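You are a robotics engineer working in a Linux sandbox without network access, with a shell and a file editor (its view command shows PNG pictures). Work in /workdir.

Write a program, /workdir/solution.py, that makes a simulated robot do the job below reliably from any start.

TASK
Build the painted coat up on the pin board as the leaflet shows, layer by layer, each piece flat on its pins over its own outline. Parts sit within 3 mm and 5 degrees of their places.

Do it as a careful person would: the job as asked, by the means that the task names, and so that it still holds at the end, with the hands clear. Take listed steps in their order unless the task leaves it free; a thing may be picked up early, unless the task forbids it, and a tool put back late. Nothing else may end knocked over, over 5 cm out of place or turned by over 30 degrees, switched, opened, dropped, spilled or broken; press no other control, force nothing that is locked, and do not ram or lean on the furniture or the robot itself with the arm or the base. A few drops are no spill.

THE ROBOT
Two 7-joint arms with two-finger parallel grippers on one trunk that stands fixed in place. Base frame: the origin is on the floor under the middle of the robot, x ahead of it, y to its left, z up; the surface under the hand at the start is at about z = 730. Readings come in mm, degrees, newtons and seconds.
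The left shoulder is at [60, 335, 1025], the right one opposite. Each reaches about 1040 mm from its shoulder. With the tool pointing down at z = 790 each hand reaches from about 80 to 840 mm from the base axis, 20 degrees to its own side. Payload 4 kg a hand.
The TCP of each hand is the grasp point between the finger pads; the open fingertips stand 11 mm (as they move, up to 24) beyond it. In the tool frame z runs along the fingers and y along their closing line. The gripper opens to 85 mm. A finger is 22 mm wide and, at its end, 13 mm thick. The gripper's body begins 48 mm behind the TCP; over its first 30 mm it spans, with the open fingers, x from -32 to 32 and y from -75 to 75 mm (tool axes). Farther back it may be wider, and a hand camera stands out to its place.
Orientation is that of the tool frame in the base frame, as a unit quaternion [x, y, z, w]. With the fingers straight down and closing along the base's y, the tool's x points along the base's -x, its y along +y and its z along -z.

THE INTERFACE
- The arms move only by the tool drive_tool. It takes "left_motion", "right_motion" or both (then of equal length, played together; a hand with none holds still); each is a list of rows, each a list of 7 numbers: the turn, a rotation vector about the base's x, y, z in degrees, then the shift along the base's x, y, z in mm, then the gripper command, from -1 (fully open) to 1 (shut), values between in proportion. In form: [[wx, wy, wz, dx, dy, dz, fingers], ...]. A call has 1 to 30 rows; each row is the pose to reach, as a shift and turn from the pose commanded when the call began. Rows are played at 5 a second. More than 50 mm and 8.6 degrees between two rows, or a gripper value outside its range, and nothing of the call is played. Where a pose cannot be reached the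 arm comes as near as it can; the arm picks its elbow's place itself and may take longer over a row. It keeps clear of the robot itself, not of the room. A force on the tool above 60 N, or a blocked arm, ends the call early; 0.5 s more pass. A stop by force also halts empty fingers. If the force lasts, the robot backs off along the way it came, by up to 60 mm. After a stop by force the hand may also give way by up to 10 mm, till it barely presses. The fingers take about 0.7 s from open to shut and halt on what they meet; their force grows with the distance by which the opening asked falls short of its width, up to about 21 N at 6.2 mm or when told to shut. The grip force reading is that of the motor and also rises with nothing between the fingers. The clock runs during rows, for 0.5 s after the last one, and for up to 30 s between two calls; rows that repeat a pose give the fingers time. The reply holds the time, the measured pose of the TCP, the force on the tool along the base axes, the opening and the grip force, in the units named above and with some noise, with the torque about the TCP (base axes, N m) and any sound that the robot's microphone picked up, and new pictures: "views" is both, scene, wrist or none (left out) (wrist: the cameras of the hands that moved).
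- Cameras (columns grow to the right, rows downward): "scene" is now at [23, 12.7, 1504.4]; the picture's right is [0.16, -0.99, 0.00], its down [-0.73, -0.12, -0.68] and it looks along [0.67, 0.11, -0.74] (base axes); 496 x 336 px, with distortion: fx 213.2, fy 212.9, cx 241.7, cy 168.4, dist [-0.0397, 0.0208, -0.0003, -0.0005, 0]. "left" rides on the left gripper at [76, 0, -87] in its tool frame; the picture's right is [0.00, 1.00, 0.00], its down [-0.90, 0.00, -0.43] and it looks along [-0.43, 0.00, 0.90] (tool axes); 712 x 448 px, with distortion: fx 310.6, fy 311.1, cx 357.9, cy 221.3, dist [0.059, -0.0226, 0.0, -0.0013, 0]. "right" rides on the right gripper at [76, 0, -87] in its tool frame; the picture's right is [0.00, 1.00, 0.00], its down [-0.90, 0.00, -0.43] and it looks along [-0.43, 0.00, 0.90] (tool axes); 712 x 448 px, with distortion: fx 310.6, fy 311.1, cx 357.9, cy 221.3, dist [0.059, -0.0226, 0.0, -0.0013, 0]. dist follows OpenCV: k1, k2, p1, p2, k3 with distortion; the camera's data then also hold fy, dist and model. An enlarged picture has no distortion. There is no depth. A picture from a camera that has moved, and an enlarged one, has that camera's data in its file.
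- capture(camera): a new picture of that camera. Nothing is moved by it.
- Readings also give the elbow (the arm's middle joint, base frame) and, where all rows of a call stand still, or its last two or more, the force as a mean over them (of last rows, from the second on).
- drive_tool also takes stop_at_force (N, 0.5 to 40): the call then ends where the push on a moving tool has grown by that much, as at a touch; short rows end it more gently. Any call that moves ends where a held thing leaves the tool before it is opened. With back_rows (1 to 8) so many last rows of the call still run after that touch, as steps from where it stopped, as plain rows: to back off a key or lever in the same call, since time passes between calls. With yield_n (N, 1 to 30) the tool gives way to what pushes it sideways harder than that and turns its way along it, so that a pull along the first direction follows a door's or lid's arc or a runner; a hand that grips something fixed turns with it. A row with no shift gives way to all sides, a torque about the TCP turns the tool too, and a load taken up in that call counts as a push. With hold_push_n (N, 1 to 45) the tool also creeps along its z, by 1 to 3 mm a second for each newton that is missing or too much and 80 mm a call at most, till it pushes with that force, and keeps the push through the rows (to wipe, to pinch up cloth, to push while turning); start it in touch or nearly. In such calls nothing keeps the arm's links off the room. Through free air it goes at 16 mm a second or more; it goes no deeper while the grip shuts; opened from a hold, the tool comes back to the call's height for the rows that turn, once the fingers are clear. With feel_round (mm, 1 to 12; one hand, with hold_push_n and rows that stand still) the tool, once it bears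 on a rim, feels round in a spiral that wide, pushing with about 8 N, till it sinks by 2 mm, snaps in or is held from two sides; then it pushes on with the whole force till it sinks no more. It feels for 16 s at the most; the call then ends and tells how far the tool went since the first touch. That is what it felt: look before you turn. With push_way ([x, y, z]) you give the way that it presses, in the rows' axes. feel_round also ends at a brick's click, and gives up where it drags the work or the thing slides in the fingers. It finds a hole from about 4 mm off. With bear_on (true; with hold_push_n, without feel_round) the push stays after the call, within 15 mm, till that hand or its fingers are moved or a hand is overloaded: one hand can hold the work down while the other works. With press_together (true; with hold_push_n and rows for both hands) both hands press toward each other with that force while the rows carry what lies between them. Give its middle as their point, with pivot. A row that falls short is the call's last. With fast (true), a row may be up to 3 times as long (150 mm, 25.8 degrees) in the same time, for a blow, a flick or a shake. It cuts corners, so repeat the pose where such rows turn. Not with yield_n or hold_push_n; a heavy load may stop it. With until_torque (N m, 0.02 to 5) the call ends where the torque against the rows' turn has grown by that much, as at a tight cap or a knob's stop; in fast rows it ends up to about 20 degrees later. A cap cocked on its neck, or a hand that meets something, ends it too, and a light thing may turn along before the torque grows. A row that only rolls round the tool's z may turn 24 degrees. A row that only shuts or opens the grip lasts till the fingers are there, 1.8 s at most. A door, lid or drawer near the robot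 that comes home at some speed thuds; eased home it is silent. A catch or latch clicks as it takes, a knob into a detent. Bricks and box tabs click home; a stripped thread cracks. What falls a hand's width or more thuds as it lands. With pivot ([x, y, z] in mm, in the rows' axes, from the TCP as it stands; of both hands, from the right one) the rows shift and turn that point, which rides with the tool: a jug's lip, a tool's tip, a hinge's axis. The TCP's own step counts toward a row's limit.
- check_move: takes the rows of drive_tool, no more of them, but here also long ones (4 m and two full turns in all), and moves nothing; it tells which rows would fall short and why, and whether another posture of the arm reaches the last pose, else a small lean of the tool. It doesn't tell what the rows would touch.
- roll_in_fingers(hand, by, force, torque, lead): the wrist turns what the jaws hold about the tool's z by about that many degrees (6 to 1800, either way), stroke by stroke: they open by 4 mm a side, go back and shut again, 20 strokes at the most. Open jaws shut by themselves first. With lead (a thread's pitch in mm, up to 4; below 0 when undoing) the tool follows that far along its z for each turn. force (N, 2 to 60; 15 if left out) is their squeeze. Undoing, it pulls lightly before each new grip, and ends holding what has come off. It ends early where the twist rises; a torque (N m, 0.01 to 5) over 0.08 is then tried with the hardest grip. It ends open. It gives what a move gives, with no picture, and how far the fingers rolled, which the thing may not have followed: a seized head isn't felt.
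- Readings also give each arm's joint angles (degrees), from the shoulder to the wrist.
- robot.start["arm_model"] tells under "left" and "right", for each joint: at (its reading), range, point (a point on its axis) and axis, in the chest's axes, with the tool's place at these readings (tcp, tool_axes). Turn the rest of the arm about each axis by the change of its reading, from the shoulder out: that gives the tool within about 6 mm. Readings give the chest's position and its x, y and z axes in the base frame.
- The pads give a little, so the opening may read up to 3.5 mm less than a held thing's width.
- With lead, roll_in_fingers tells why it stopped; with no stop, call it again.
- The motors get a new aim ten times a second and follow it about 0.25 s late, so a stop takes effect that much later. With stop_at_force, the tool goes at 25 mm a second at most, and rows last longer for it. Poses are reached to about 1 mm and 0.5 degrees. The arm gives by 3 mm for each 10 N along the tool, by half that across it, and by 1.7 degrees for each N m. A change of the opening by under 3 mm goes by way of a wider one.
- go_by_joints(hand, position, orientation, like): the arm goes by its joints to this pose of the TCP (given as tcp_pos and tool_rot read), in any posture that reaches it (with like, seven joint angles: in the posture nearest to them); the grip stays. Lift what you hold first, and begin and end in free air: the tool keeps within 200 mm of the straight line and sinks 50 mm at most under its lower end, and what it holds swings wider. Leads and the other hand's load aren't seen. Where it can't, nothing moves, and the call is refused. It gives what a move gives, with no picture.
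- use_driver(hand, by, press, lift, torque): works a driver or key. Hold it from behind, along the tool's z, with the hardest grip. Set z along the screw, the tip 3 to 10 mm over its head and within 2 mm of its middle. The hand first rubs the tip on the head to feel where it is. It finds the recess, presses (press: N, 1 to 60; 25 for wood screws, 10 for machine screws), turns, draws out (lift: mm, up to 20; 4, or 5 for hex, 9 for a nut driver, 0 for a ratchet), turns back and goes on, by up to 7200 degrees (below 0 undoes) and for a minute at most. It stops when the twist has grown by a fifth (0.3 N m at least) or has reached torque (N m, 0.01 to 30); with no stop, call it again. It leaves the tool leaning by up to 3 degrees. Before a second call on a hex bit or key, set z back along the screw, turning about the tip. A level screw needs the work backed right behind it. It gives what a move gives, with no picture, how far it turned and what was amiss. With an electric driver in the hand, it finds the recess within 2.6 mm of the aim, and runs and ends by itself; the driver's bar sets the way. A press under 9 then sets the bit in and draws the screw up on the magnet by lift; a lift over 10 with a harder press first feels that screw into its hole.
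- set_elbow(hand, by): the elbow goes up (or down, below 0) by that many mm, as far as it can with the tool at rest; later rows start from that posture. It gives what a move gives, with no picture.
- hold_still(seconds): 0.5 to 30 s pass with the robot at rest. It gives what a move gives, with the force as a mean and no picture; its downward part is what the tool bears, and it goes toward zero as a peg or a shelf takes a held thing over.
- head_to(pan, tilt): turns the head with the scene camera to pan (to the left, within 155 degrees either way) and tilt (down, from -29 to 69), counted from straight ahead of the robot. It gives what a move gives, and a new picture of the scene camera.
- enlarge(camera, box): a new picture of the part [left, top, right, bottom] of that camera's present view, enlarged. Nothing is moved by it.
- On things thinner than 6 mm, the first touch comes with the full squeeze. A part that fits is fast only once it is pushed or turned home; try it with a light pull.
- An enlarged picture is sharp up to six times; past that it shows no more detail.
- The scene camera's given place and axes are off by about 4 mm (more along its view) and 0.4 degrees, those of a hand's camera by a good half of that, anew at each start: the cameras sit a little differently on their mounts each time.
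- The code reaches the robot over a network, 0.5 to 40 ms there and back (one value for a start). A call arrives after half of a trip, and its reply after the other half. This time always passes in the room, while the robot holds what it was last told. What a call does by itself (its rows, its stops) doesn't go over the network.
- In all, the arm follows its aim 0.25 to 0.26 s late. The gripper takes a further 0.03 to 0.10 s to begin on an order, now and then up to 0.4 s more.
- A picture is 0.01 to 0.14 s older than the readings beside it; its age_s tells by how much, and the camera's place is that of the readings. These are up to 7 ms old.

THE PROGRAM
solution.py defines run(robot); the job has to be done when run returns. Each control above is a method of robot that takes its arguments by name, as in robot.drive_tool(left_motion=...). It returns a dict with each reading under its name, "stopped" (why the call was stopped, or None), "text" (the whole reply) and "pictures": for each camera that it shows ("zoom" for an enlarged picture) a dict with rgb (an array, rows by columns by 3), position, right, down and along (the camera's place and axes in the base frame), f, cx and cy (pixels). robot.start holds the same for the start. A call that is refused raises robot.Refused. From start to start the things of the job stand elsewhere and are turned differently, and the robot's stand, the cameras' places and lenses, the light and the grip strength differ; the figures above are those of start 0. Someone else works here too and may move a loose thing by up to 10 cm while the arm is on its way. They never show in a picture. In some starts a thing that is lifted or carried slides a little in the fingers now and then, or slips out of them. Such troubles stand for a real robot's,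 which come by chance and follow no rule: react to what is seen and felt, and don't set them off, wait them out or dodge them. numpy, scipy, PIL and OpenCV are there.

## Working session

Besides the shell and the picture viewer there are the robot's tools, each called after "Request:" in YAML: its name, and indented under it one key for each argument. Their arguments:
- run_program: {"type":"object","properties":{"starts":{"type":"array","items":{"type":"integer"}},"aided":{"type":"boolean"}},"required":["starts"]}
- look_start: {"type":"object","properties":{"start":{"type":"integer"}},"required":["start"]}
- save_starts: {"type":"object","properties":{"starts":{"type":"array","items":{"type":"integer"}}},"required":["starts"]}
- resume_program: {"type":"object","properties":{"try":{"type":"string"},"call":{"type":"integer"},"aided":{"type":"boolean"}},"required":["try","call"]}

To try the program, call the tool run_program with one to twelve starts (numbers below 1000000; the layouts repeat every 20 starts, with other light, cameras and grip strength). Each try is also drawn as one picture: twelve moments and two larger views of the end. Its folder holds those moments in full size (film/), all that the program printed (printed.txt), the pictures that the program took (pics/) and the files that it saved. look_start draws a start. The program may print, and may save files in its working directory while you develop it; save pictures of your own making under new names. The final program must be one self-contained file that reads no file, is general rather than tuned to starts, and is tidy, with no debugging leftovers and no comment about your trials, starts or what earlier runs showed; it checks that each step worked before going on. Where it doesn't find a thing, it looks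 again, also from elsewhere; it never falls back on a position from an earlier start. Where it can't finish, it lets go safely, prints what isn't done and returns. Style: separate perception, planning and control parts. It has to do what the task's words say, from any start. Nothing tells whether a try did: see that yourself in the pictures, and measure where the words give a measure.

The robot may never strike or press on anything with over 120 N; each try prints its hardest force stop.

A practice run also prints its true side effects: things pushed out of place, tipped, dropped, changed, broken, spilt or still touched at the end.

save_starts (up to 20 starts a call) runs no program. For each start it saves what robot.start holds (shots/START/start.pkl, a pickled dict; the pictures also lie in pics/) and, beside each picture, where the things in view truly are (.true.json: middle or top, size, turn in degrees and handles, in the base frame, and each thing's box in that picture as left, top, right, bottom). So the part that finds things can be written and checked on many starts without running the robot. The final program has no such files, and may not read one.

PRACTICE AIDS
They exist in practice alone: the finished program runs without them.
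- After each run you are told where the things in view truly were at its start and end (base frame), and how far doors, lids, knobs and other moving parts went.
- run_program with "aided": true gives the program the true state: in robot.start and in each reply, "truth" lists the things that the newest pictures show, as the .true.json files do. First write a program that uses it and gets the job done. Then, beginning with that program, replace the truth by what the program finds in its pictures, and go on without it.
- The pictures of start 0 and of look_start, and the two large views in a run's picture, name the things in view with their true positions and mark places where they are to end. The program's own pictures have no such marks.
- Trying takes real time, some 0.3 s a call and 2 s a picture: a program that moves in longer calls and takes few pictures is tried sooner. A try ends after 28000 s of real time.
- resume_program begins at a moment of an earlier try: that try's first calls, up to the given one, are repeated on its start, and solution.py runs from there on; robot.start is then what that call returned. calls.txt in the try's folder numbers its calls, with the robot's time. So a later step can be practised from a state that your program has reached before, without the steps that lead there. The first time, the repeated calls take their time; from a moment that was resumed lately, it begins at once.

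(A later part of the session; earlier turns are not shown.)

```bash
cd /workdir && cat src/2_see.py
```

```text
# ----------------------------------------------------------------------------
# Perception
# ----------------------------------------------------------------------------

Fit = namedtuple("Fit", "pose quality seen")
Match = namedtuple("Match", "score pose")
Marks = namedtuple("Marks", "spots traits")

INDEPENDENT_POINTS = 80  # neighbouring edge points err together
SURE, CLEAR = 0.6, 0.75  # qualities of a fit: enough to act on, and beyond doubt
MARK_CELL = 0.45  # the scale at which brushwork is compared

# How far the shift and the turn of a thing may be from what is expected.
FLAT = (10.0, 10.0, 0.01, 0.01, 0.01, 5.0)
LOOSE = (8.0, 8.0, 5.0, 12.0, 12.0, 15.0)
STEADY = (10.0, 10.0, 0.08, 0.1, 0.1, 5.0)
SLIDING = (8.0, 2.0, 5.0, 0.1, 12.0, 3.0)  # in the axes of the hand that holds it
PINNED = (0.15, 0.15, 4.0, 1.0, 1.0, 0.3)
UNMOVED = (0.5, 0.5, 0.08, 0.03, 0.03, 0.2)
RECOGNISED = (0.4, 0.4, 1.0, 1.0, 1.0, 0.3)


def camera_pose(picture):
    return frame(picture["right"], picture["down"], picture["along"], picture["position"])


class View:
    """A picture, the pose of its camera and a mask of what is hidden in it."""

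    def __init__(self, picture, pose, tint=(0.0, 0.0, 0.0)):
        self.pose = pose
        self.logs = np.log(picture["rgb"].astype(np.float32) + 4.0) - np.float32(tint)
        self.focal = np.array([picture["f"], picture.get("fy", picture["f"])])
        self.centre = np.array([picture["cx"], picture["cy"]])
        self.distortion = picture.get("dist")
        self.hidden = np.zeros(self.logs.shape[:2], np.uint8)
        self.contrasts = {}

    def pixels(self, points):
        """Where points of the base frame lie in the picture."""
        local = apply(inv(self.pose), points)
        plane = np.clip(local[..., :2] / np.maximum(local[..., 2:], 1.0), -2.0, 2.0)
        if self.distortion is not None:
            k1, k2, p1, p2 = self.distortion[:4]
            x, y = plane[..., 0], plane[..., 1]
            r2 = np.minimum(x * x + y * y, 2.2)
            plane = plane * (1 + k1 * r2 + k2 * r2 * r2)[..., None] + np.stack(
                [2 * p1 * x * y + p2 * (r2 + 2 * x * x), p1 * (r2 + 2 * y * y) + 2 * p2 * x * y],
                axis=-1)
        return plane * self.focal + self.centre

    def sample(self, image, points):
        """Values of an image at a table of points; NaN where they aren't seen."""
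        pixels = self.pixels(points).astype(np.float32)
        values = cv2.remap(image, pixels, None, cv2.INTER_LINEAR, borderMode=cv2.BORDER_REPLICATE)
        values[cv2.remap(self.hidden, pixels, None, cv2.INTER_NEAREST, borderValue=1) > 0] = np.nan
        return values

    def contrast(self, name):
        """The pictures in which a kind of surface stands out."""
        if name not in self.contrasts:
            self.contrasts[name] = [cv2.GaussianBlur(self.logs @ np.float32(weights), (0, 0), 0.7)
                                    for weights in CONTRASTS[name]]
        return self.contrasts[name]

    def hide(self, corners):
        """Marks what a convex body covers."""
        fill(self.hidden, cv2.convexHull(self.pixels(corners).astype(np.float32))[:, 0], 1)

    def hide_hand(self, tool, opening):
        for block in hand_blocks(opening)[:-3]:
            self.hide(apply(tool, block))

    def hide_piece(self, face, pose):
        top, bottom = np.split(self.pixels(apply(pose, face.corners)), 2)
        cover = np.zeros_like(self.hidden)
        for share in np.linspace(0.0, 1.0, 12):
            fill(cover, top + share * (bottom - top), 1)
        self.hidden |= cv2.dilate(cover, np.ones((5, 5), np.uint8))


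def colour_shares(logs):
    """For each kind of surface, how surely each pixel shows it."""
    red, green, blue = np.moveaxis(logs, -1, 0)
    colour = np.stack([red - green, blue - green, green], axis=-1)
    spread = np.float32([0.05, 0.06, 0.25])
    misfit = np.array([(((colour - np.float32(c)) / spread) ** 2).sum(-1) for _, c in COLOURS])
    weights = np.exp(-0.5 * (misfit - misfit.min(axis=0)))
    weights = np.nan_to_num(weights / weights.sum(axis=0))
    return {kind: sum(w for w, (k, _) in zip(weights, COLOURS) if k == kind)
            for kind in dict(COLOURS)}


class Chart:
    """What some views show of a plane, redrawn to scale."""

    def __init__(self, views, plane, size, cell):
        self.plane, self.cell = plane, cell
        self.corner = -np.array(size) / 2
        xs, ys = (np.arange(-length / 2, length / 2, cell) for length in size)
        points = apply(plane, raised(np.stack(np.meshgrid(xs, ys), axis=-1)))
        layers = np.array([view.sample(view.logs, points) for view in views])
        count = np.isfinite(layers).sum(axis=0).astype(np.float32)
        self.seen = count[..., 0] > 0
        self.logs = np.nansum(layers, axis=0) / np.where(count > 0, count, np.nan)

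    @cached_property
    def shares(self):
        return colour_shares(self.logs)

    def marks(self, polygon=None):
        """The spots of brushwork that can be told apart, all or those within a polygon."""
        grey = np.nan_to_num(self.logs.mean(axis=-1), nan=np.nanmean(self.logs))
        grey = cv2.GaussianBlur(grey, (0, 0), 0.5) - cv2.GaussianBlur(grey, (0, 0), 6.5)
        finder = cv2.SIFT_create(contrastThreshold=0.02, edgeThreshold=40)
        keys, traits = finder.detectAndCompute(np.uint8(128 + 127 * np.tanh(grey / 0.2)),
                                               np.uint8(self.seen))
        spots = self.corner + self.cell * np.array([key.pt for key in keys]).reshape(-1, 2)
        if polygon is None or not keys:
            return Marks(raised(spots), traits)
        inside = depth_inside(polygon, spots) > 1.5
        return Marks(raised(spots[inside]), traits[inside])

    def stamp(self, polygons, angle, radius):
        """Polygons, turned by an angle, on a square of the chart's scale."""
        half = int(np.ceil(radius / self.cell))
        fine = np.zeros((3 * (2 * half + 1),) * 2, np.float32)
        for polygon in polygons:
            turned = polygon @ turn(z=angle)[:2, :2].T
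            fill(fine, 3 * (turned / self.cell + half) + 1, 1.0)
        return cv2.resize(fine, None, fx=1 / 3, fy=1 / 3, interpolation=cv2.INTER_AREA)

    def search(self, image, patterns, window, apart, count):
        """The best poses within a window for a kernel that is given at several angles."""
        left, top, width, height = window
        part = image[top:top + height, left:left + width]
        scores = np.array([cv2.filter2D(part, -1, kernel, borderType=cv2.BORDER_CONSTANT)
                           for kernel in patterns.values()])
        best, matches = scores.max(axis=0), []
        for _ in range(count):
            row, column = np.unravel_index(best.argmax(), best.shape)
            spot = shift(*(self.corner + self.cell * np.array([left + column, top + row])))
            angle = list(patterns)[scores[:, row, column].argmax()]
            matches.append(Match(float(best[row, column]), self.plane @ spot @ turn(z=angle)))
            cv2.circle(best, (int(column), int(row)), int(apart / self.cell), -1e6, -1)
        return matches

    def find(self, polygon, kind, ring=6.0):
        """Patches of one kind of surface that have this shape; a score of 1 is perfect."""
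        radius, area = norm(polygon, axis=1).max(), cv2.contourArea(np.float32(polygon))
        disc = cv2.getStructuringElement(cv2.MORPH_ELLIPSE, (2 * int(ring / self.cell) + 1,) * 2)
        patterns = {}
        for angle in np.arange(0.0, 360.0, 5 if radius > 40 else 10):
            inside = self.stamp([polygon], angle, radius + ring)
            patterns[angle] = (2 * inside - cv2.dilate(inside, disc)) / inside.sum()
        share, matches = self.shares[kind], []
        patches = cv2.dilate(np.uint8(cv2.blur(share, (3, 3)) > 0.5), disc)
        for *window, _ in cv2.connectedComponentsWithStats(patches)[2][1:]:
            left, top, width, height = window
            size = share[top:top + height, left:left + width].sum() * self.cell ** 2 / area
            if size > 0.3:
                matches += self.search(share, patterns, window, radius / 2, min(int(size) + 1, 4))
        return sorted(matches, key=lambda match: -match.score)


def edge_profiles(view, edges, pose, offsets):
    """The fall of contrast across each edge point, at these offsets along its normal."""
    points = edges.points.copy()
    facing = ((apply(inv(pose), view.pose[:3, 3]) - points) * edges.normals).sum(axis=1) > 0
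    points[facing, 2] -= edges.wall
    along = np.cross([0.0, 0.0, 1.0], edges.normals)[:, None]
    lines = points[:, None] + offsets[None, :, None] * edges.normals[:, None]
    values = [np.mean([view.sample(image, apply(pose, lines + side * along))
                       for side in (-0.5, 0.0, 0.5)], axis=0)
              for image in view.contrast(edges.contrast)]
    return points, np.array(values)


def find_edges(view, edges, pose, span):
    """Looks within span of each edge point for the step down from the edges' contrast.

    Gives the points, the offset of each step, its height and whether the place is in view.
    """
    pixel = norm(pose[:3, 3] - view.pose[:3, 3]) / view.focal[0]
    step = max(span / 12, pixel / 4)
    reach, width = max(3, round(span / step)), max(2, round(max(span / 3, 2 * pixel) / step))
    offsets = step * np.arange(-reach - 2 * width, reach + 2 * width + 1)
    points, values = edge_profiles(view, edges, pose, offsets)
    seen = np.isfinite(values[0]).all(axis=1)
    taps = np.arange(-2 * width, 2 * width + 1)
    kernel = -taps * np.exp(-(taps / width) ** 2)
    kernel /= kernel[kernel > 0].sum()
    windows = np.lib.stride_tricks.sliding_window_view(np.nan_to_num(values), len(taps), axis=2)
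    fall = (windows @ kernel).max(axis=0)
    near = 1.0 - 0.4 * np.linspace(-1.0, 1.0, fall.shape[1]) ** 2
    peak = np.clip((np.minimum(fall, 0.3) * near + 0.2 * fall).argmax(axis=1), 1, 2 * reach - 1)
    rows = np.arange(len(fall))
    for _ in range(width):
        rise = np.argmax([fall[rows, peak + k] for k in (-1, 0, 1)], axis=0) - 1
        peak = np.clip(peak + rise, 1, 2 * reach - 1)
    before, top, after = (fall[rows, peak + k] for k in (-1, 0, 1))
    fraction = 0.5 * (before - after) / np.minimum(before - 2 * top + after, -1e-9)
    height = np.where(seen & (top >= np.maximum(before, after)), top, 0.0)
    return points, (peak - reach + np.clip(fraction, -1, 1)) * step, height, seen


def edge_equations(view, edges, pose, span):
    """Linear equations that put a model's edges on those which a view shows.

    The unknowns are a step of the pose, a step of the camera in its own frame
    and a swelling of the edges.
    """
    points, offset, height, seen = find_edges(view, edges, pose, span)
    model, normals = apply(pose, points), edges.normals @ pose[:3, :3].T
    rays = model - view.pose[:3, 3]
    planes = np.cross(np.cross(pose[:3, 2], normals), rays + offset[:, None] * normals)
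    planes /= norm(planes, axis=1, keepdims=True)
    axes = view.pose[:3, :3]
    slopes = np.c_[planes, np.radians(np.cross(model - pose[:3, 3], planes)),
                   -planes @ axes, -np.radians(np.cross(rays, planes)) @ axes,
                   (planes * normals).sum(axis=1)]
    return slopes, (planes * rays).sum(axis=1), np.clip(height / 0.15 - 0.2, 0.0, 1.0), seen


def fit_outline(views, outline, pose, spans, slack, anchor=None, axes=np.eye(3), camera_slack=1e-4):
    """Fits an outline's pose to the views, searching ever nearer to it.

    slack tells how far the pose may be from the anchor, along and about the axes.
    With camera_slack the cameras' poses are improved too, by one common step.
    """
    anchor = pose if anchor is None else anchor
    parts = block_diag(axes, axes, np.eye(7)) / np.r_[slack, np.broadcast_to(camera_slack, 6), 0.05]
    stiffness = parts @ parts.T
    camera, swelling = np.zeros(6), 0.0
    for span in spans:
        slopes, misses, trust, seen = map(np.concatenate, zip(
            *[edge_equations(view, edges, pose, span) for view in views for edges in outline]))
        state = np.r_[difference(pose, anchor), camera, swelling]
        step = np.r_[np.zeros(12), swelling]
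        spread = 0.3 * span * np.sqrt(max(seen.sum() / (INDEPENDENT_POINTS * len(views)), 1.0))
        for scale in (span / 2, span / 4, span / 5, span / 6):
            weights = trust / (1 + ((misses + slopes @ step) / scale) ** 2) / spread ** 2
            step = -np.linalg.solve(
                slopes.T @ (weights[:, None] * slopes) + stiffness,
                slopes.T @ (weights * misses) + stiffness @ np.r_[state[:12], 0.0])
        pose, camera, swelling = nudged(pose, step[:6]), camera + step[6:12], step[12]
        if np.any(np.asarray(camera_slack) > 1e-4):
            for view in views:
                view.pose = view.pose @ nudged(np.eye(4), step[6:12])
    agreement = trust * np.exp(-0.5 * ((misses + slopes @ step) / (0.3 * spans[-1])) ** 2)
    return Fit(pose, agreement.sum() / max(seen.sum(), 1), seen.mean())


def mat_tint(views, board):
    """The colour in which a camera shows the mat around the board."""
    ring = apply(board, raised(rim(BOARD * 1.2, 5.0)[0], -BOARD_SIZE[2]))[None]
    return np.nanmedian(np.concatenate([view.sample(view.logs, ring)[0] for view in views]), axis=0)


def find_board(views, around, size):
    """The white board with the printed coat, within a patch of a level plane."""
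    chart = Chart(views, shift(*around), size, 4.0)
    light = np.where(chart.seen, chart.logs[..., 2], np.nanmedian(chart.logs[..., 2]))
    light = light - cv2.blur(light, (25, 25))
    light = light / np.sqrt(cv2.blur(light ** 2, (25, 25)) + 0.005)
    patterns = {}
    for angle in np.arange(0.0, 360.0, 5.0):
        white = chart.stamp([BOARD], angle, 160.0) - chart.stamp(PRINTS, angle, 160.0)
        rest = chart.stamp([BOARD * 1.2], angle, 160.0) - white
        patterns[angle] = white / white.sum() - rest / rest.sum()
    fits = [fit_outline(views, BOARD_OUTLINE, match.pose, (12, 8, 6, 5), FLAT)
            for match in chart.search(light, patterns, (0, 0, *light.shape[::-1]), 60.0, 3)]
    return max(fits, key=lambda fit: fit.quality * fit.seen)


def find_mat(views, board):
    chart = Chart(views, board @ shift(z=-BOARD_SIZE[2]), (1100.0, 700.0), 8.0)
    guess = chart.find(MAT, "mat", ring=40.0)[0].pose
    return fit_outline(views, MAT_OUTLINE, guess, (24, 16, 10, 6, 4), FLAT).pose


def find_leaflet(view, mat):
    """The face of the leaflet behind the mat, from the middle of its foot."""
    points, normals = rim(LEAFLET, 20.0, trim=10.0)
    lean = turn(x=90.0 - LEAFLET_LEAN)
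    bands = [apply(lean, raised(points + offset * normals)) for offset in (-5.0, 7.0)]
    spots = raised(grid(np.arange(-250.0, 251.0, 6.0), np.arange(140.0, 340.0, 6.0)))
    facing = mat @ turn(z=0.0 if mat[0, 1] > 0 else 180.0) @ shift(z=-MAT_SIZE[2])
    best = Match(-np.inf, facing)
    for angle in np.arange(-24.0, 25.0, 2.0):
        inner, outer = (view.sample(view.contrast("white")[0],
                                    apply(facing, spots[:, None] + apply(turn(z=angle), band)))
                        for band in bands)
        score = np.clip(np.nan_to_num(inner - outer), -0.15, 0.15).mean(axis=1)
        if score.max() > best.score:
            best = Match(score.max(), facing @ shift(*spots[score.argmax()]) @ turn(z=angle))
    return best.pose @ lean


def spot_pieces(chart, pieces, least=0.45):
    """Rough poses of the pieces that a chart shows painted side up, each on its own patch."""
    offers = [(match, piece) for piece in pieces
              for match in chart.find(piece.polygon, piece.paint) if match.score > least]
    found = {}
    for match, piece in sorted(offers, key=lambda offer: -offer[0].score):
        face = apply(match.pose, piece.underside[::4])
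        taken = any(np.mean(depth_inside(other.polygon, apply(inv(found[other].pose), face)) > 0)
                    > 0.3 for other in found if other.paint == piece.paint)
        if piece not in found and not taken:
            found[piece] = match
    return found


def measure_face(view, face, guess):
    """A piece's whole pose from a close view, though the guess be rough and its slope unknown."""
    near = np.clip(face.radius / 8, 4.0, 8.0)
    spins = (0, 180) if face.radius > 20.0 else (0, 120, 240)
    slopes = [(0.0, 0.0), *(20.0 * CIRCLE[::3]), *(30.0 * CIRCLE[np.arange(12) % 3 > 0]),
              *(45.0 * CIRCLE[::3])]
    best = Fit(guess, 0.0, 0.0)
    for count, slope in enumerate(slopes):
        for spin in spins:
            fit = fit_outline([view], face.outline, guess @ turn(*slope) @ turn(z=spin),
                              (near, near, 3.0, 2.0, 1.4, 1.0, 1.0), LOOSE)
            if fit.quality > best.quality and fit.seen > 0.4 and tilt(fit.pose) < 65.0:
                best = fit
        if best.quality > 0.8 and (count >= 4 or tilt(inv(guess) @ best.pose) < 4.0):
            break
    return best


def steadied(view, face, fit, anchor):
    """Prefers the height and slope of an anchor, since one view tells little of these."""
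    firm = fit_outline([view], face.outline, fit.pose, (1.4, 1.0, 1.0), STEADY, anchor)
    note('      steadied', fit.quality, firm.quality, difference(fit.pose, firm.pose))  #DEV
    agree = firm.quality > fit.quality - 0.08 and distance(face, firm.pose, fit.pose) < 3.5
    return firm if agree else fit


def recognise(view, known, plane, size):
    """Finds a face's brushwork near a patch of a plane; the score counts the marks that agree."""
    seen, nothing = Chart([view], plane, size, MARK_CELL).marks(), Match(0, plane)
    if len(seen.spots) < 8:
        return nothing
    pairs = {best.trainIdx: best.queryIdx
             for best, second in cv2.BFMatcher().knnMatch(known.traits, seen.traits, k=2)
             if best.distance < 0.85 * second.distance}
    if len(pairs) < 8:
        return nothing
    model, spots = known.spots[list(pairs.values())], seen.spots[list(pairs)]
    warp, agree = cv2.estimateAffine2D(model[:, :2].copy(), spots[:, :2].copy(),
                                       ransacReprojThreshold=1.5, maxIters=20000)
    if warp is None or agree.sum() < 8 or not 0.4 < np.linalg.det(warp[:, :2]) < 2.0:
        return nothing
    agree = agree.ravel() > 0
    rays = apply(inv(view.pose) @ plane, spots[agree])
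    problem = model[agree], rays[:, :2] / rays[:, 2:], np.eye(3), None
    spin, way = cv2.solvePnPRefineLM(*problem, *cv2.solvePnP(*problem, flags=cv2.SOLVEPNP_SQPNP)[1:])
    return Match(agree.sum(), view.pose @ shift(*way.ravel()) @ turn(*np.degrees(spin.ravel())))


def measure_brushwork(view, face, known, guess):
    """A piece's pose where its outline is lost against its own colour."""
    match = recognise(view, known, at(np.eye(4), guess[:3, 3]), (2 * face.radius + 50.0,) * 2)
    note('      brushwork', match.score, difference(match.pose, guess))  #DEV
    if match.score < 20:
        return Fit(guess, 0.0, 0.0)
    fit = fit_outline([view], face.outline, match.pose, (1.4, 1.0, 1.0), RECOGNISED)
    return fit._replace(quality=max(fit.quality, CLEAR))


def measure_held(view, face, guess, tool):
    """A piece's pose between the pads, which let it slide and swing but not roll."""
    normal = guess[:3, 2]
    roll = np.degrees(normal @ tool[:3, 1]) * np.cross(tool[:3, 1], normal)
    anchor = nudged(guess, np.r_[np.zeros(3), roll])
    near, far = (fit_outline([view], face.outline, guess, (*wide, 3.0, 2.0, 1.4, 1.0, 1.0),
                             SLIDING, anchor, tool[:3, :3]) for wide in ((), (9.0, 7.0, 5.0)))
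    return far if far.quality > near.quality + 0.2 else near


def hue(view, points):
    return np.nanmedian(view.sample(view.logs, points[None])[0] @ HUE)


def is_genuine(view, face, fit):
    """Whether a fit can be believed; pale paint and bare wood are easily mistaken."""
    if fit.quality < (SURE if face is face.piece or face.on_edge else CLEAR):
        return False
    if face.paint not in ("cream", "wood"):
        return True
    spots = face.underside[depth_inside(face.polygon, face.underside) > 1.0, :2]
    bare = hue(view, apply(fit.pose, raised(spots))) > (WOOD_HUE + CREAM_HUE) / 2
    note('      hue', hue(view, apply(fit.pose, raised(spots))))  #DEV
    return bare == (face.paint == "wood") and (face is face.piece or fit.seen > 0.8)


def paintedness(view, face, pose, side):
    """How unlike bare wood one side of a piece on edge looks."""
    wall = grid(np.linspace(-0.7, 0.7, 21) * face.radius, [side * THICKNESS / 2],
                np.linspace(-0.7, -0.35, 5) * face.thickness)
    return abs(hue(view, apply(pose, wall)) - WOOD_HUE)
```

```bash
cd /workdir && cat src/3_plan.py
```

```text
# ----------------------------------------------------------------------------
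# Planning
# ----------------------------------------------------------------------------

Pinch = namedtuple("Pinch", "pose width cost")
Grasp = namedtuple("Grasp", "side tool width play cost")  # tool: in the piece's frame
Release = namedtuple("Release", "cost tool ground")
Push = namedtuple("Push", "side tools")

DOWN = turn(y=180.0)
CAMERA_MOUNT = frame((0, 1, 0), (-0.902, 0, -0.4317), (-0.4317, 0, 0.902), (75.6, 0, -87))
SHOULDERS = {"left": np.array([60.0, 335.0, 1025.0]), "right": np.array([60.0, -335.0, 1025.0])}
UPPER_ARM, FOREARM, HAND = 421.0, 314.0, 309.5
PAD_WIDTH = 22.0
TRAVEL_HEIGHT = 55.0  # of fingertips and load over the board
RELEASE_PLAY = 2.0  # between a pad and a piece that is let go
SLANTS = np.array([0, 15, 30, 40, 50, 60, 70, 75, 80, 90])  # at which a piece may be let go


class Solid:
    """All that lies under some polygons of a plane."""

    def __init__(self, polygons, cell=0.5):
        points = np.concatenate(polygons)
        self.cell, self.corner = cell, points.min(axis=0) - 40.0
        size = ((points.max(axis=0) + 40.0 - self.corner) / cell).astype(int)
        outside = np.ones(size[::-1], np.uint8)
        for polygon in polygons:
            fill(outside, (polygon - self.corner) / cell, 0)
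        self.field = cell * cv2.distanceTransform(outside, cv2.DIST_L2, 5)

    def room(self, points):
        """The least distance of some points; height counts threefold, being known better."""
        cells = np.rint((points[:, :2] - self.corner) / self.cell).astype(int)
        columns, rows = np.clip(cells, 0, np.array(self.field.shape[::-1]) - 1).T
        return np.maximum(self.field[rows, columns], 3.0 * points[:, 2]).min()


SOLIDS = {face: Solid([face.polygon]) for piece in PIECES for face in piece.faces}
PIN_SOLIDS = {height: Solid([pin[:2] + PIN_RADIUS * CIRCLE for pin in PINS if pin[2] == height])
              for height in set(PINS[:, 2])}
BOARD_SOLID, MAT_SOLID = Solid([BOARD]), Solid([MAT], 1.0)
TABLE_SOLID = Solid([rectangle(4000.0, 4000.0)], 20.0)
LEAFLET_SOLID = Solid([LEAFLET + 10.0 * np.sign(LEAFLET - LEAFLET.mean(axis=0))], 2.0)


class Scene:
    """Where the things are believed to be."""

    def __init__(self):
        self.board = self.mat = self.leaflet = None
        self.loose = {}
        self.built = []

    def place(self, piece):
        return self.board @ piece.place

    def offset(self, piece):
        """A loose piece's pose, counted from its place."""
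        return inv(self.place(piece)) @ self.loose[piece]

    def wanting(self):
        return [piece for piece in PIECES if piece not in self.built]

    def uppermost(self, piece):
        """The face by which a loose piece is known, or None."""
        return next((face for face in piece.faces if face in self.loose), None)

    def supports(self):
        return [(TABLE_SOLID, self.mat @ shift(z=-MAT_SIZE[2])), (MAT_SOLID, self.mat),
                (BOARD_SOLID, self.board), *[(SOLIDS[one], self.place(one)) for one in self.built]]

    def resting(self, face, pose, sight):
        """A piece's pose if it lay level on the first thing along a line of sight through it."""
        for solid, place in sorted(self.supports(), key=lambda support: -support[1][2, 3]):
            way = (place[2, 3] + face.thickness - pose[2, 3]) / sight[2]
            level = shift(*way * np.asarray(sight)) @ levelled(pose)
            if solid.room(apply(inv(place) @ level, [(0.0, 0.0, -face.thickness - 1.0)])) == 0:
                break
        return level

    def on_table(self, pose):
        """Whether a place is on or near the mat, and so not on the floor seen past the table."""
        return (abs((inv(self.mat) @ pose)[:2, 3]) < MAT[2] + (100.0, 22.0)).all()

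    def admits(self, face, pose):
        """Whether a piece could lie there, not sunk into the board or the table."""
        corners = apply(inv(self.board) @ pose, face.corners)
        floor = np.where(depth_inside(BOARD, corners) > 3.0, 0.0, -BOARD_SIZE[2] - MAT_SIZE[2])
        return (corners[:, 2] > floor - 5.0).all()

    def poses(self):
        return {**self.loose, **{piece: self.place(piece) for piece in self.built}}

    def travel_height(self):
        return (BOARD_HEIGHT if self.board is None else self.board[2, 3]) + TRAVEL_HEIGHT

    def obstacles(self, but=None):
        return [*self.supports(), (LEAFLET_SOLID, self.leaflet @ shift(z=10.0)),
                *[(solid, self.board @ shift(z=height)) for height, solid in PIN_SOLIDS.items()],
                *[(SOLIDS[face], pose) for face, pose in self.loose.items() if face != but]]


def room(points, pose, obstacles):
    """How far the points of a body at this pose stay from all obstacles."""
    return min(solid.room(apply(inv(place) @ pose, points)) for solid, place in obstacles)


@lru_cache(maxsize=None)
def hand_points(opening):
    """Points on the faces of the hand that can meet what lies under it."""
    points = []
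    for block in hand_blocks(opening):
        low, high = block.min(axis=0), block.max(axis=0)
        spacing = 3.0 if high[2] > -30.0 else 12.0
        cells = grid(*[np.linspace(a, b, int((b - a) / spacing) + 2) for a, b in zip(low, high)])
        points.append(cells[(cells[:, 2] == high[2]) | np.isin(cells[:, 0], (low[0], high[0]))])
    return np.concatenate(points)


def hand_room(tool, width, play, obstacles):
    """The room for a hand that opens and shuts around something of this width."""
    return min(room(hand_points(round(opening)), tool, obstacles)
               for opening in (width + 2 * play, width - 1.0))


def stance(side, tool):
    """A tool's distance, bearing and height from a shoulder, its twist and its lean."""
    x, y = tool[:2, 3] - SHOULDERS[side][:2]
    bearing = np.degrees(np.arctan2(y, x))
    local = turn(z=-bearing) @ tool @ DOWN
    twist = heading(local) % 360.0
    lean = rotation_vector(turn(z=-twist) @ local)[:2]
    return np.array([np.hypot(x, y), bearing, tool[2, 3], twist, *lean])


def tool_in(side, stance):
    distance, bearing, height, twist, *lean = stance
    return (shift(*SHOULDERS[side][:2], height) @ turn(z=bearing) @ shift(distance)
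            @ turn(z=twist) @ turn(*lean) @ DOWN)


def strain(side, tool):
    """How near a pose brings an arm to its limits; infinite beyond them."""
    wrist = apply(tool, (0.0, 0.0, -HAND)) - SHOULDERS[side]
    span = norm(wrist)
    if not 262.0 < span < 715.0:
        return np.inf
    outward = wrist / span
    upward = np.array([0.0, 0.0, 1.0]) - outward[2] * outward
    along = (UPPER_ARM ** 2 + span ** 2 - FOREARM ** 2) / (2 * span)
    elbow = along * outward + np.sqrt(UPPER_ARM ** 2 - along ** 2) * upward / norm(upward)
    bend = np.degrees(np.arccos(np.clip((wrist - elbow) @ tool[:3, 2] / FOREARM, -1.0, 1.0)))
    twist = abs(wrap(stance(side, tool)[3]))
    margins = np.array([(span - 262.0) / 40, (715.0 - span) / 40, (112.0 - bend) / 15,
                        (twist - 10.0) / 50, (norm(wrist[:2]) - 170.0) / 100])
    return np.inf if margins.min() < 0 else 4.0 * (np.maximum(1.0 - margins, 0.0) ** 2).sum()


def lifted(scene, tool, load=()):
    """The pose above this one at which fingertips and load clear the pins."""
    points = np.concatenate([*hand_blocks(0.0)[:2], *hand_blocks(85.0), *load])
    return shift(z=max(scene.travel_height() - apply(tool, points)[:, 2].min(), 0.0)) @ tool


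def within_row(tool, last):
    step = difference(tool, last)
    return norm(step[:3]) < 42.0 and norm(step[3:]) < 8.0


def sweep(side, start, end):
    """Tool poses that lead from one stance to another, easing in and out."""
    for count in range(2, 400, 2):
        middle = [start + (end - start) * (0.5 + k * np.pi / 4 / count) for k in (-1, 1)]
        if within_row(*[tool_in(side, part) for part in middle]):
            shares = 0.5 - 0.5 * np.cos(np.linspace(0.0, np.pi, count + 1))
            tools = [tool_in(side, start + share * (end - start)) for share in shares]
            if all(map(within_row, tools[1:], tools)):
                break
    return tools[1:]


def plan_route(scene, side, start, goal, load=()):
    """Tool poses from a stance to a pose; they swing round the shoulder, clear of the leaflet."""
    end = stance(side, goal)
    direct = sweep(side, start, end)
    if scene.leaflet is None:
        return direct
    points = np.concatenate([hand_points(85), *load])
    leaflet = [(LEAFLET_SOLID, scene.leaflet @ shift(z=10.0))]
    wanted = min(25.0, *[0.8 * room(points, tool, leaflet) for tool in (direct[0], goal)])
    tools = direct
    for limit in max(start[0], end[0]) - np.array([50.0, 100.0, 200.0]):
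        if min(room(points, tool, leaflet) for tool in tools) >= wanted:
            break
        inner = [np.r_[min(part[0], max(limit, 300.0)), part[1:]] for part in (start, end)]
        stops = [start, *inner, end]
        tools = [tool for pair in zip(stops, stops[1:]) for tool in sweep(side, *pair)]
    return [lifted(scene, tool, load) for tool in tools]


def viewpoint(side, target, distance, twist, lean):
    """The tool pose whose camera faces a point, the tool leaning out from the shoulder."""
    bearing = stance(side, shift(*target) @ DOWN)[1]
    camera = turn(z=bearing) @ turn(y=-lean) @ turn(z=twist) @ DOWN @ CAMERA_MOUNT
    sight = camera[:3, :3] @ (0.0, -0.17, 0.985)
    return at(camera, target - distance * sight) @ inv(CAMERA_MOUNT)


def plan_look(scene, side, target, twist):
    """A comfortable pose, of about this twist, for a wide look at a point; or None."""
    obstacles, options = scene.obstacles(), []
    for spin, lean in grid(np.arange(60.0, 301.0, 30.0), np.arange(-36.0, 37.0, 12.0)):
        tool = lifted(scene, viewpoint(side, target, 250.0, spin, lean))
        options.append((strain(side, tool) + abs(lean) / 12 + abs(spin - twist) / 60, tool))
    for cost, tool in sorted(options, key=lambda option: option[0]):
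        if cost < np.inf and room(hand_points(85), tool, obstacles) > 30.0:
            return tool
    return None


@lru_cache(maxsize=None)
def pinches(face):
    """The places at which two flat pads hold a piece without turning it."""
    points, best = rim(face.polygon, 0.5)[0], {}
    for angle in np.arange(0.0, 180.0, 1.5):
        along, across = (points @ turn(z=angle)[:2, :2]).T
        for middle in np.arange(along.min() + 4.0, along.max() - 4.0, 2.0):
            under, near = (abs(along - middle) < PAD_WIDTH / 2 + extra for extra in (0.0, 1.5))
            low, high = across[under].min(), across[under].max()
            if high - low > 72.0 or np.ptp(across[near]) > high - low + 1.0:
                continue
            upper, lower = along[under & (across > high - 0.5)], along[under & (across < low + 0.5)]
            base = min(upper.max() - lower.min(), lower.max() - upper.min())
            pose = turn(z=angle) @ shift(middle, (low + high) / 2)
            cost = (PAD_WIDTH - base) / 6 + (norm(pose[:2, 3]) / 35) ** 2
            key = angle // 9, middle // 6
            if base > 8.0 and (key not in best or cost < best[key].cost):
                best[key] = Pinch(pose, high - low, cost)
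    return list(best.values())


def pinch_tool(pinch, flip, pitch, depth):
    """The tool pose whose pads reach so far down a piece's walls."""
    lean = turn(z=flip) @ turn(y=pitch) @ DOWN
    pad = apply(lean, grid(np.linspace(-PAD_WIDTH / 2, PAD_WIDTH / 2, 12), [0.0],
                           fingertip(pinch.width - 2.0) - np.arange(14.0)))
    low = pad[:, 2].min()
    return pinch.pose @ shift(-pad[pad[:, 2] < low + depth, 0].mean(), 0.0, -depth - low) @ lean


@lru_cache(maxsize=None)
def holds(face):
    """All ways to hold a piece, the firmest first; one that must be turned is held aslant."""
    pitches = (0.0, 12.0, 25.0) if face is face.piece else (25.0, 35.0, 45.0, 52.0)
    return sorted(
        ((pinch.cost + spare - 2.0 + abs(pitch) / 8 * (face is face.piece),
          pinch, flip, pitch, face.thickness - spare)
         for pinch in pinches(face) if abs(pinch.pose[:3, 1] @ face.paintward) < 0.3
         for flip, pitch, spare in grid((0.0, 180.0), np.union1d(pitches, np.negative(pitches)),
                                        (2.0, 3.5, 5.0))),
        key=lambda way: way[0])


def is_open(pinch, poses, obstacles):
    """Whether the places of the fingers at a pinch are free, for a piece in these poses."""
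    across = np.outer((1, -1), pinch.width / 2 + np.array([3.0, 9.0, 15.0])).ravel()
    spots = apply(pinch.pose, grid([0.0], across, [-1.0]))
    return all(room(spots, pose, obstacles) > 0.0 for pose in poses)


def column_strain(side, tool):
    return max(strain(side, tool), strain(side, shift(z=60.0) @ tool))


def plan_grasp(scene, face, sides, goal=None, failed=()):
    """The best grasp of a loose piece, to set it down at a goal or else anywhere; or None."""
    obstacles, best = scene.obstacles(but=face), Grasp(None, None, 0.0, 0.0, np.inf)
    poses = [pose for pose in (scene.loose[face], goal) if pose is not None]
    blocked = {id(pinch) for pinch in pinches(face) if not is_open(pinch, poses, obstacles)}
    for firmness, pinch, *way in holds(face):
        if firmness >= best.cost:
            break
        if id(pinch) in blocked:
            continue
        tool = pinch_tool(pinch, *way)
        ends = [pose @ tool for pose in poses]
        effort, side = min((sum(column_strain(side, end) for end in ends), side) for side in sides)
        cost = firmness + effort + 2.0 * sum(gap(tool, other) < 12.0 for other in failed)
        if cost < best.cost:
            cost += (letting_go(face, pinch.width, inv(tool)).cost if goal is None
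                     else crowding(hand_room(ends[1], pinch.width, RELEASE_PLAY, obstacles)))
        for play in (5.0, 3.5, 2.0):
            if cost + crowding(play) < best.cost:
                total = cost + crowding(min(play, hand_room(ends[0], pinch.width, play, obstacles)))
                if total < best.cost:
                    best = Grasp(side, tool, pinch.width, play, total)
    return best if best.side else None


def crowding(space):
    return max(6.0 / space - 1.5, 0.0) if space > 0.9 else np.inf


def handier_side(source, goal):
    """The arm that is better placed to carry something from one point to another."""
    def effort(side):
        spans = [np.hypot(*(point - SHOULDERS[side])[:2]) for point in (source, goal)]
        return sum(((span - 480.0) / 100.0) ** 4 for span in spans)
    return min(SHOULDERS, key=effort)


def neighbours(scene, face):
    """The loose pieces that lie within a finger's reach of one."""
    return [other for other, pose in scene.loose.items() if other is not face
            and SOLIDS[face].room(apply(inv(scene.loose[face]) @ pose, other.underside)) < 25.0]


def letting_go(face, width, pose):
    """The gentlest way to let a held piece go over a level floor so that its paint comes up.

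    It is let go flat, or aslant so that it falls flat; failing that it is stood on edge.
    Gives the tool's pose over the floor's origin and the ground that the piece needs.
    """
    paint = (DOWN @ pose)[:3, :3] @ face.paintward
    axis = np.cross(paint, (0.0, 0.0, 1.0))
    slope = np.degrees(np.arctan2(norm(axis), paint[2]))
    axis /= max(norm(axis), 1e-9)
    hand, best = np.concatenate(hand_blocks(width)), Release(np.inf, None, None)
    for slant in SLANTS[SLANTS <= slope]:
        lean = slope - slant
        tool = turn(*lean * axis) @ DOWN
        corners = apply(tool @ pose, face.corners)
        foot = corners[corners[:, 2].argmin()]
        floor = min(foot[2], apply(tool, hand)[:, 2].min() - 1.0 - lean / 30)
        falls = slant == 0 or (corners.mean(axis=0) - foot) @ (axis[1], -axis[0], 0.0) > 2.0
        cost = (foot[2] - floor) / 3 + lean / 30 + slant / 45 + 4.0 * (not falls)
        if cost < best.cost and lean < 85.0 and (falls or slant == 90):
            fallen = foot + apply(turn(*slant * axis), corners - foot)
            origin = np.r_[fallen.mean(axis=0)[:2], floor]
            best = Release(cost, shift(*-origin) @ tool, np.r_[corners, fallen] - origin)
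    return best


def plan_rest(scene, side, load):
    """A free spot of the mat for a held piece, and the tool's poses at and after letting go."""
    _, tool, ground = letting_go(load.face, load.width, load.pose)
    ground = raised(rim(cv2.convexHull(np.float32(ground[:, :2]))[:, 0], 5.0)[0])
    tools = [tool, tool @ shift(z=-load.face.radius - 20.0)]
    obstacles, options = scene.obstacles()[2:], []
    for x, y, spin in grid(np.arange(-300.0, 301.0, 25.0), np.arange(-125.0, 126.0, 25.0),
                           np.arange(0.0, 360.0, 30.0)):
        spot = scene.mat @ shift(x, y) @ turn(z=spin)
        if (abs(apply(inv(scene.mat) @ spot, ground)[:, :2]) < MAT[2]).all():
            offset = difference(spot @ tool @ load.pose, scene.board)
            options.append((sum(strain(side, spot @ part) for part in tools)
                            + norm(offset[:2]) / 100 + abs(offset[5]) / 90, spot))
    best_cost, best = np.inf, None
    for cost, spot in sorted(options, key=lambda option: option[0]):
        if cost >= best_cost:
            break
        cost += crowding(room(ground, spot, obstacles) / 6)
        if cost < best_cost:
            cost += crowding(min(hand_room(spot @ part, load.width, 8.0, obstacles) / 3
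                                 for part in tools))
        if cost < best_cost:
            best_cost, best = cost, (spot, *[spot @ part for part in tools])
    return best


def plan_probes(piece, entry):
    """Ever wider moves of a piece that rests on pin tips, in short runs.

    A piece that is on higher pins already swings about those; else it spirals.
    """
    threaded, waiting = piece.holes[piece.entries > entry], piece.holes[piece.entries == entry]
    phases = np.radians(np.arange(45.0, 1801.0, 45.0))
    reach = np.linspace(0.8, 2.8, len(phases))
    xs, ys = reach * np.cos(phases), reach * np.sin(phases)
    if len(threaded):
        pivot = threaded.mean(axis=0)
        swings = np.degrees(1.3 * ys / norm(waiting - pivot, axis=1).max())
        moves = [shift(*pivot + 0.3 * x * CIRCLE[k // 8 * 3 % 12]) @ turn(z=swing) @ shift(*-pivot)
                 for k, (x, swing) in enumerate(zip(xs, swings))]
    else:
        moves = [shift(x, y) for x, y in zip(xs, ys)]
    return [moves[k:k + 4] for k in range(0, len(moves), 4)]


def plan_push(scene, face, poses, middle):
    """How shut fingers can bear on a piece, near a point of it, in all these poses; or None."""
    obstacles, spots = scene.obstacles(but=face), face.underside[:, :2]
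    for spot in spots[np.argsort(norm(spots - middle, axis=1))][:400:2]:
        for spin in (0.0, 90.0, 180.0, 270.0):
            tool = shift(*spot, fingertip(0.0)) @ turn(z=spin) @ DOWN
            tools = [levelled(pose) @ tool for pose in poses]
            effort, side = min((column_strain(side, tools[0]), side) for side in SHOULDERS)
            if effort < 2.0 and all(room(hand_points(0), each, obstacles) > 2.0 for each in tools):
                return Push(side, tools)
    return None


def plan_drag(scene, face):
    """How to slide a hemmed-in piece to where it has more room; or None."""
    pose, obstacles = scene.loose[face], scene.obstacles(but=face)
    points, normals = rim(face.polygon, 3.0, trim=1.5)
    walls, feet = raised(points - 2.0 * normals, -1.0), raised(4.0 * CIRCLE, -face.thickness - 2.0)
    before, options = room(walls, pose, obstacles), []
    for angle in np.arange(0.0, 360.0, 15.0):
        step, path = turn(z=angle)[:3, 0] * 3.0, [pose]
        while len(path) < 25:
            path = [*path, shift(*step) @ path[-1]]
            space = room(walls, path[-1], obstacles)
            if space < min(0.6 * before, 1.2) or not scene.on_table(path[-1]):
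                break
            if space > before + 5.0:
                falls = any(room(foot[None], path[-1], obstacles) > 0.0 for foot in feet[::3])
                options.append((len(path) / 4 - min(space, 22.0) + 12.0 * falls, path))
    paths = [path for _, path in sorted(options, key=lambda option: option[0])[:20:4]]
    return next(filter(None, (plan_push(scene, face, path, (0.0, 0.0)) for path in paths)), None)


def hole_error(piece, offset):
    """How far the holes of a piece are off their pins, given its offset from its place."""
    return norm(apply(offset, raised(piece.holes, -THICKNESS))[:, :2] - piece.holes, axis=1).max()


def hole_heights(piece, offset):
    return apply(offset, raised(piece.holes))[:, 2]


def next_entry(piece, offset):
    """The height of the highest pin tips that a piece has yet to pass, or 0."""
    return piece.entries[hole_heights(piece, offset) > piece.entries - 3.0].max(initial=0.0)


def is_threaded(piece, offset):
    return hole_error(piece, offset) < 2.5 and not next_entry(piece, offset)


def standing_height(piece, offset):
    """How far the highest corner of a piece stands over its place."""
    return apply(offset, raised(piece.polygon))[:, 2].max()
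```

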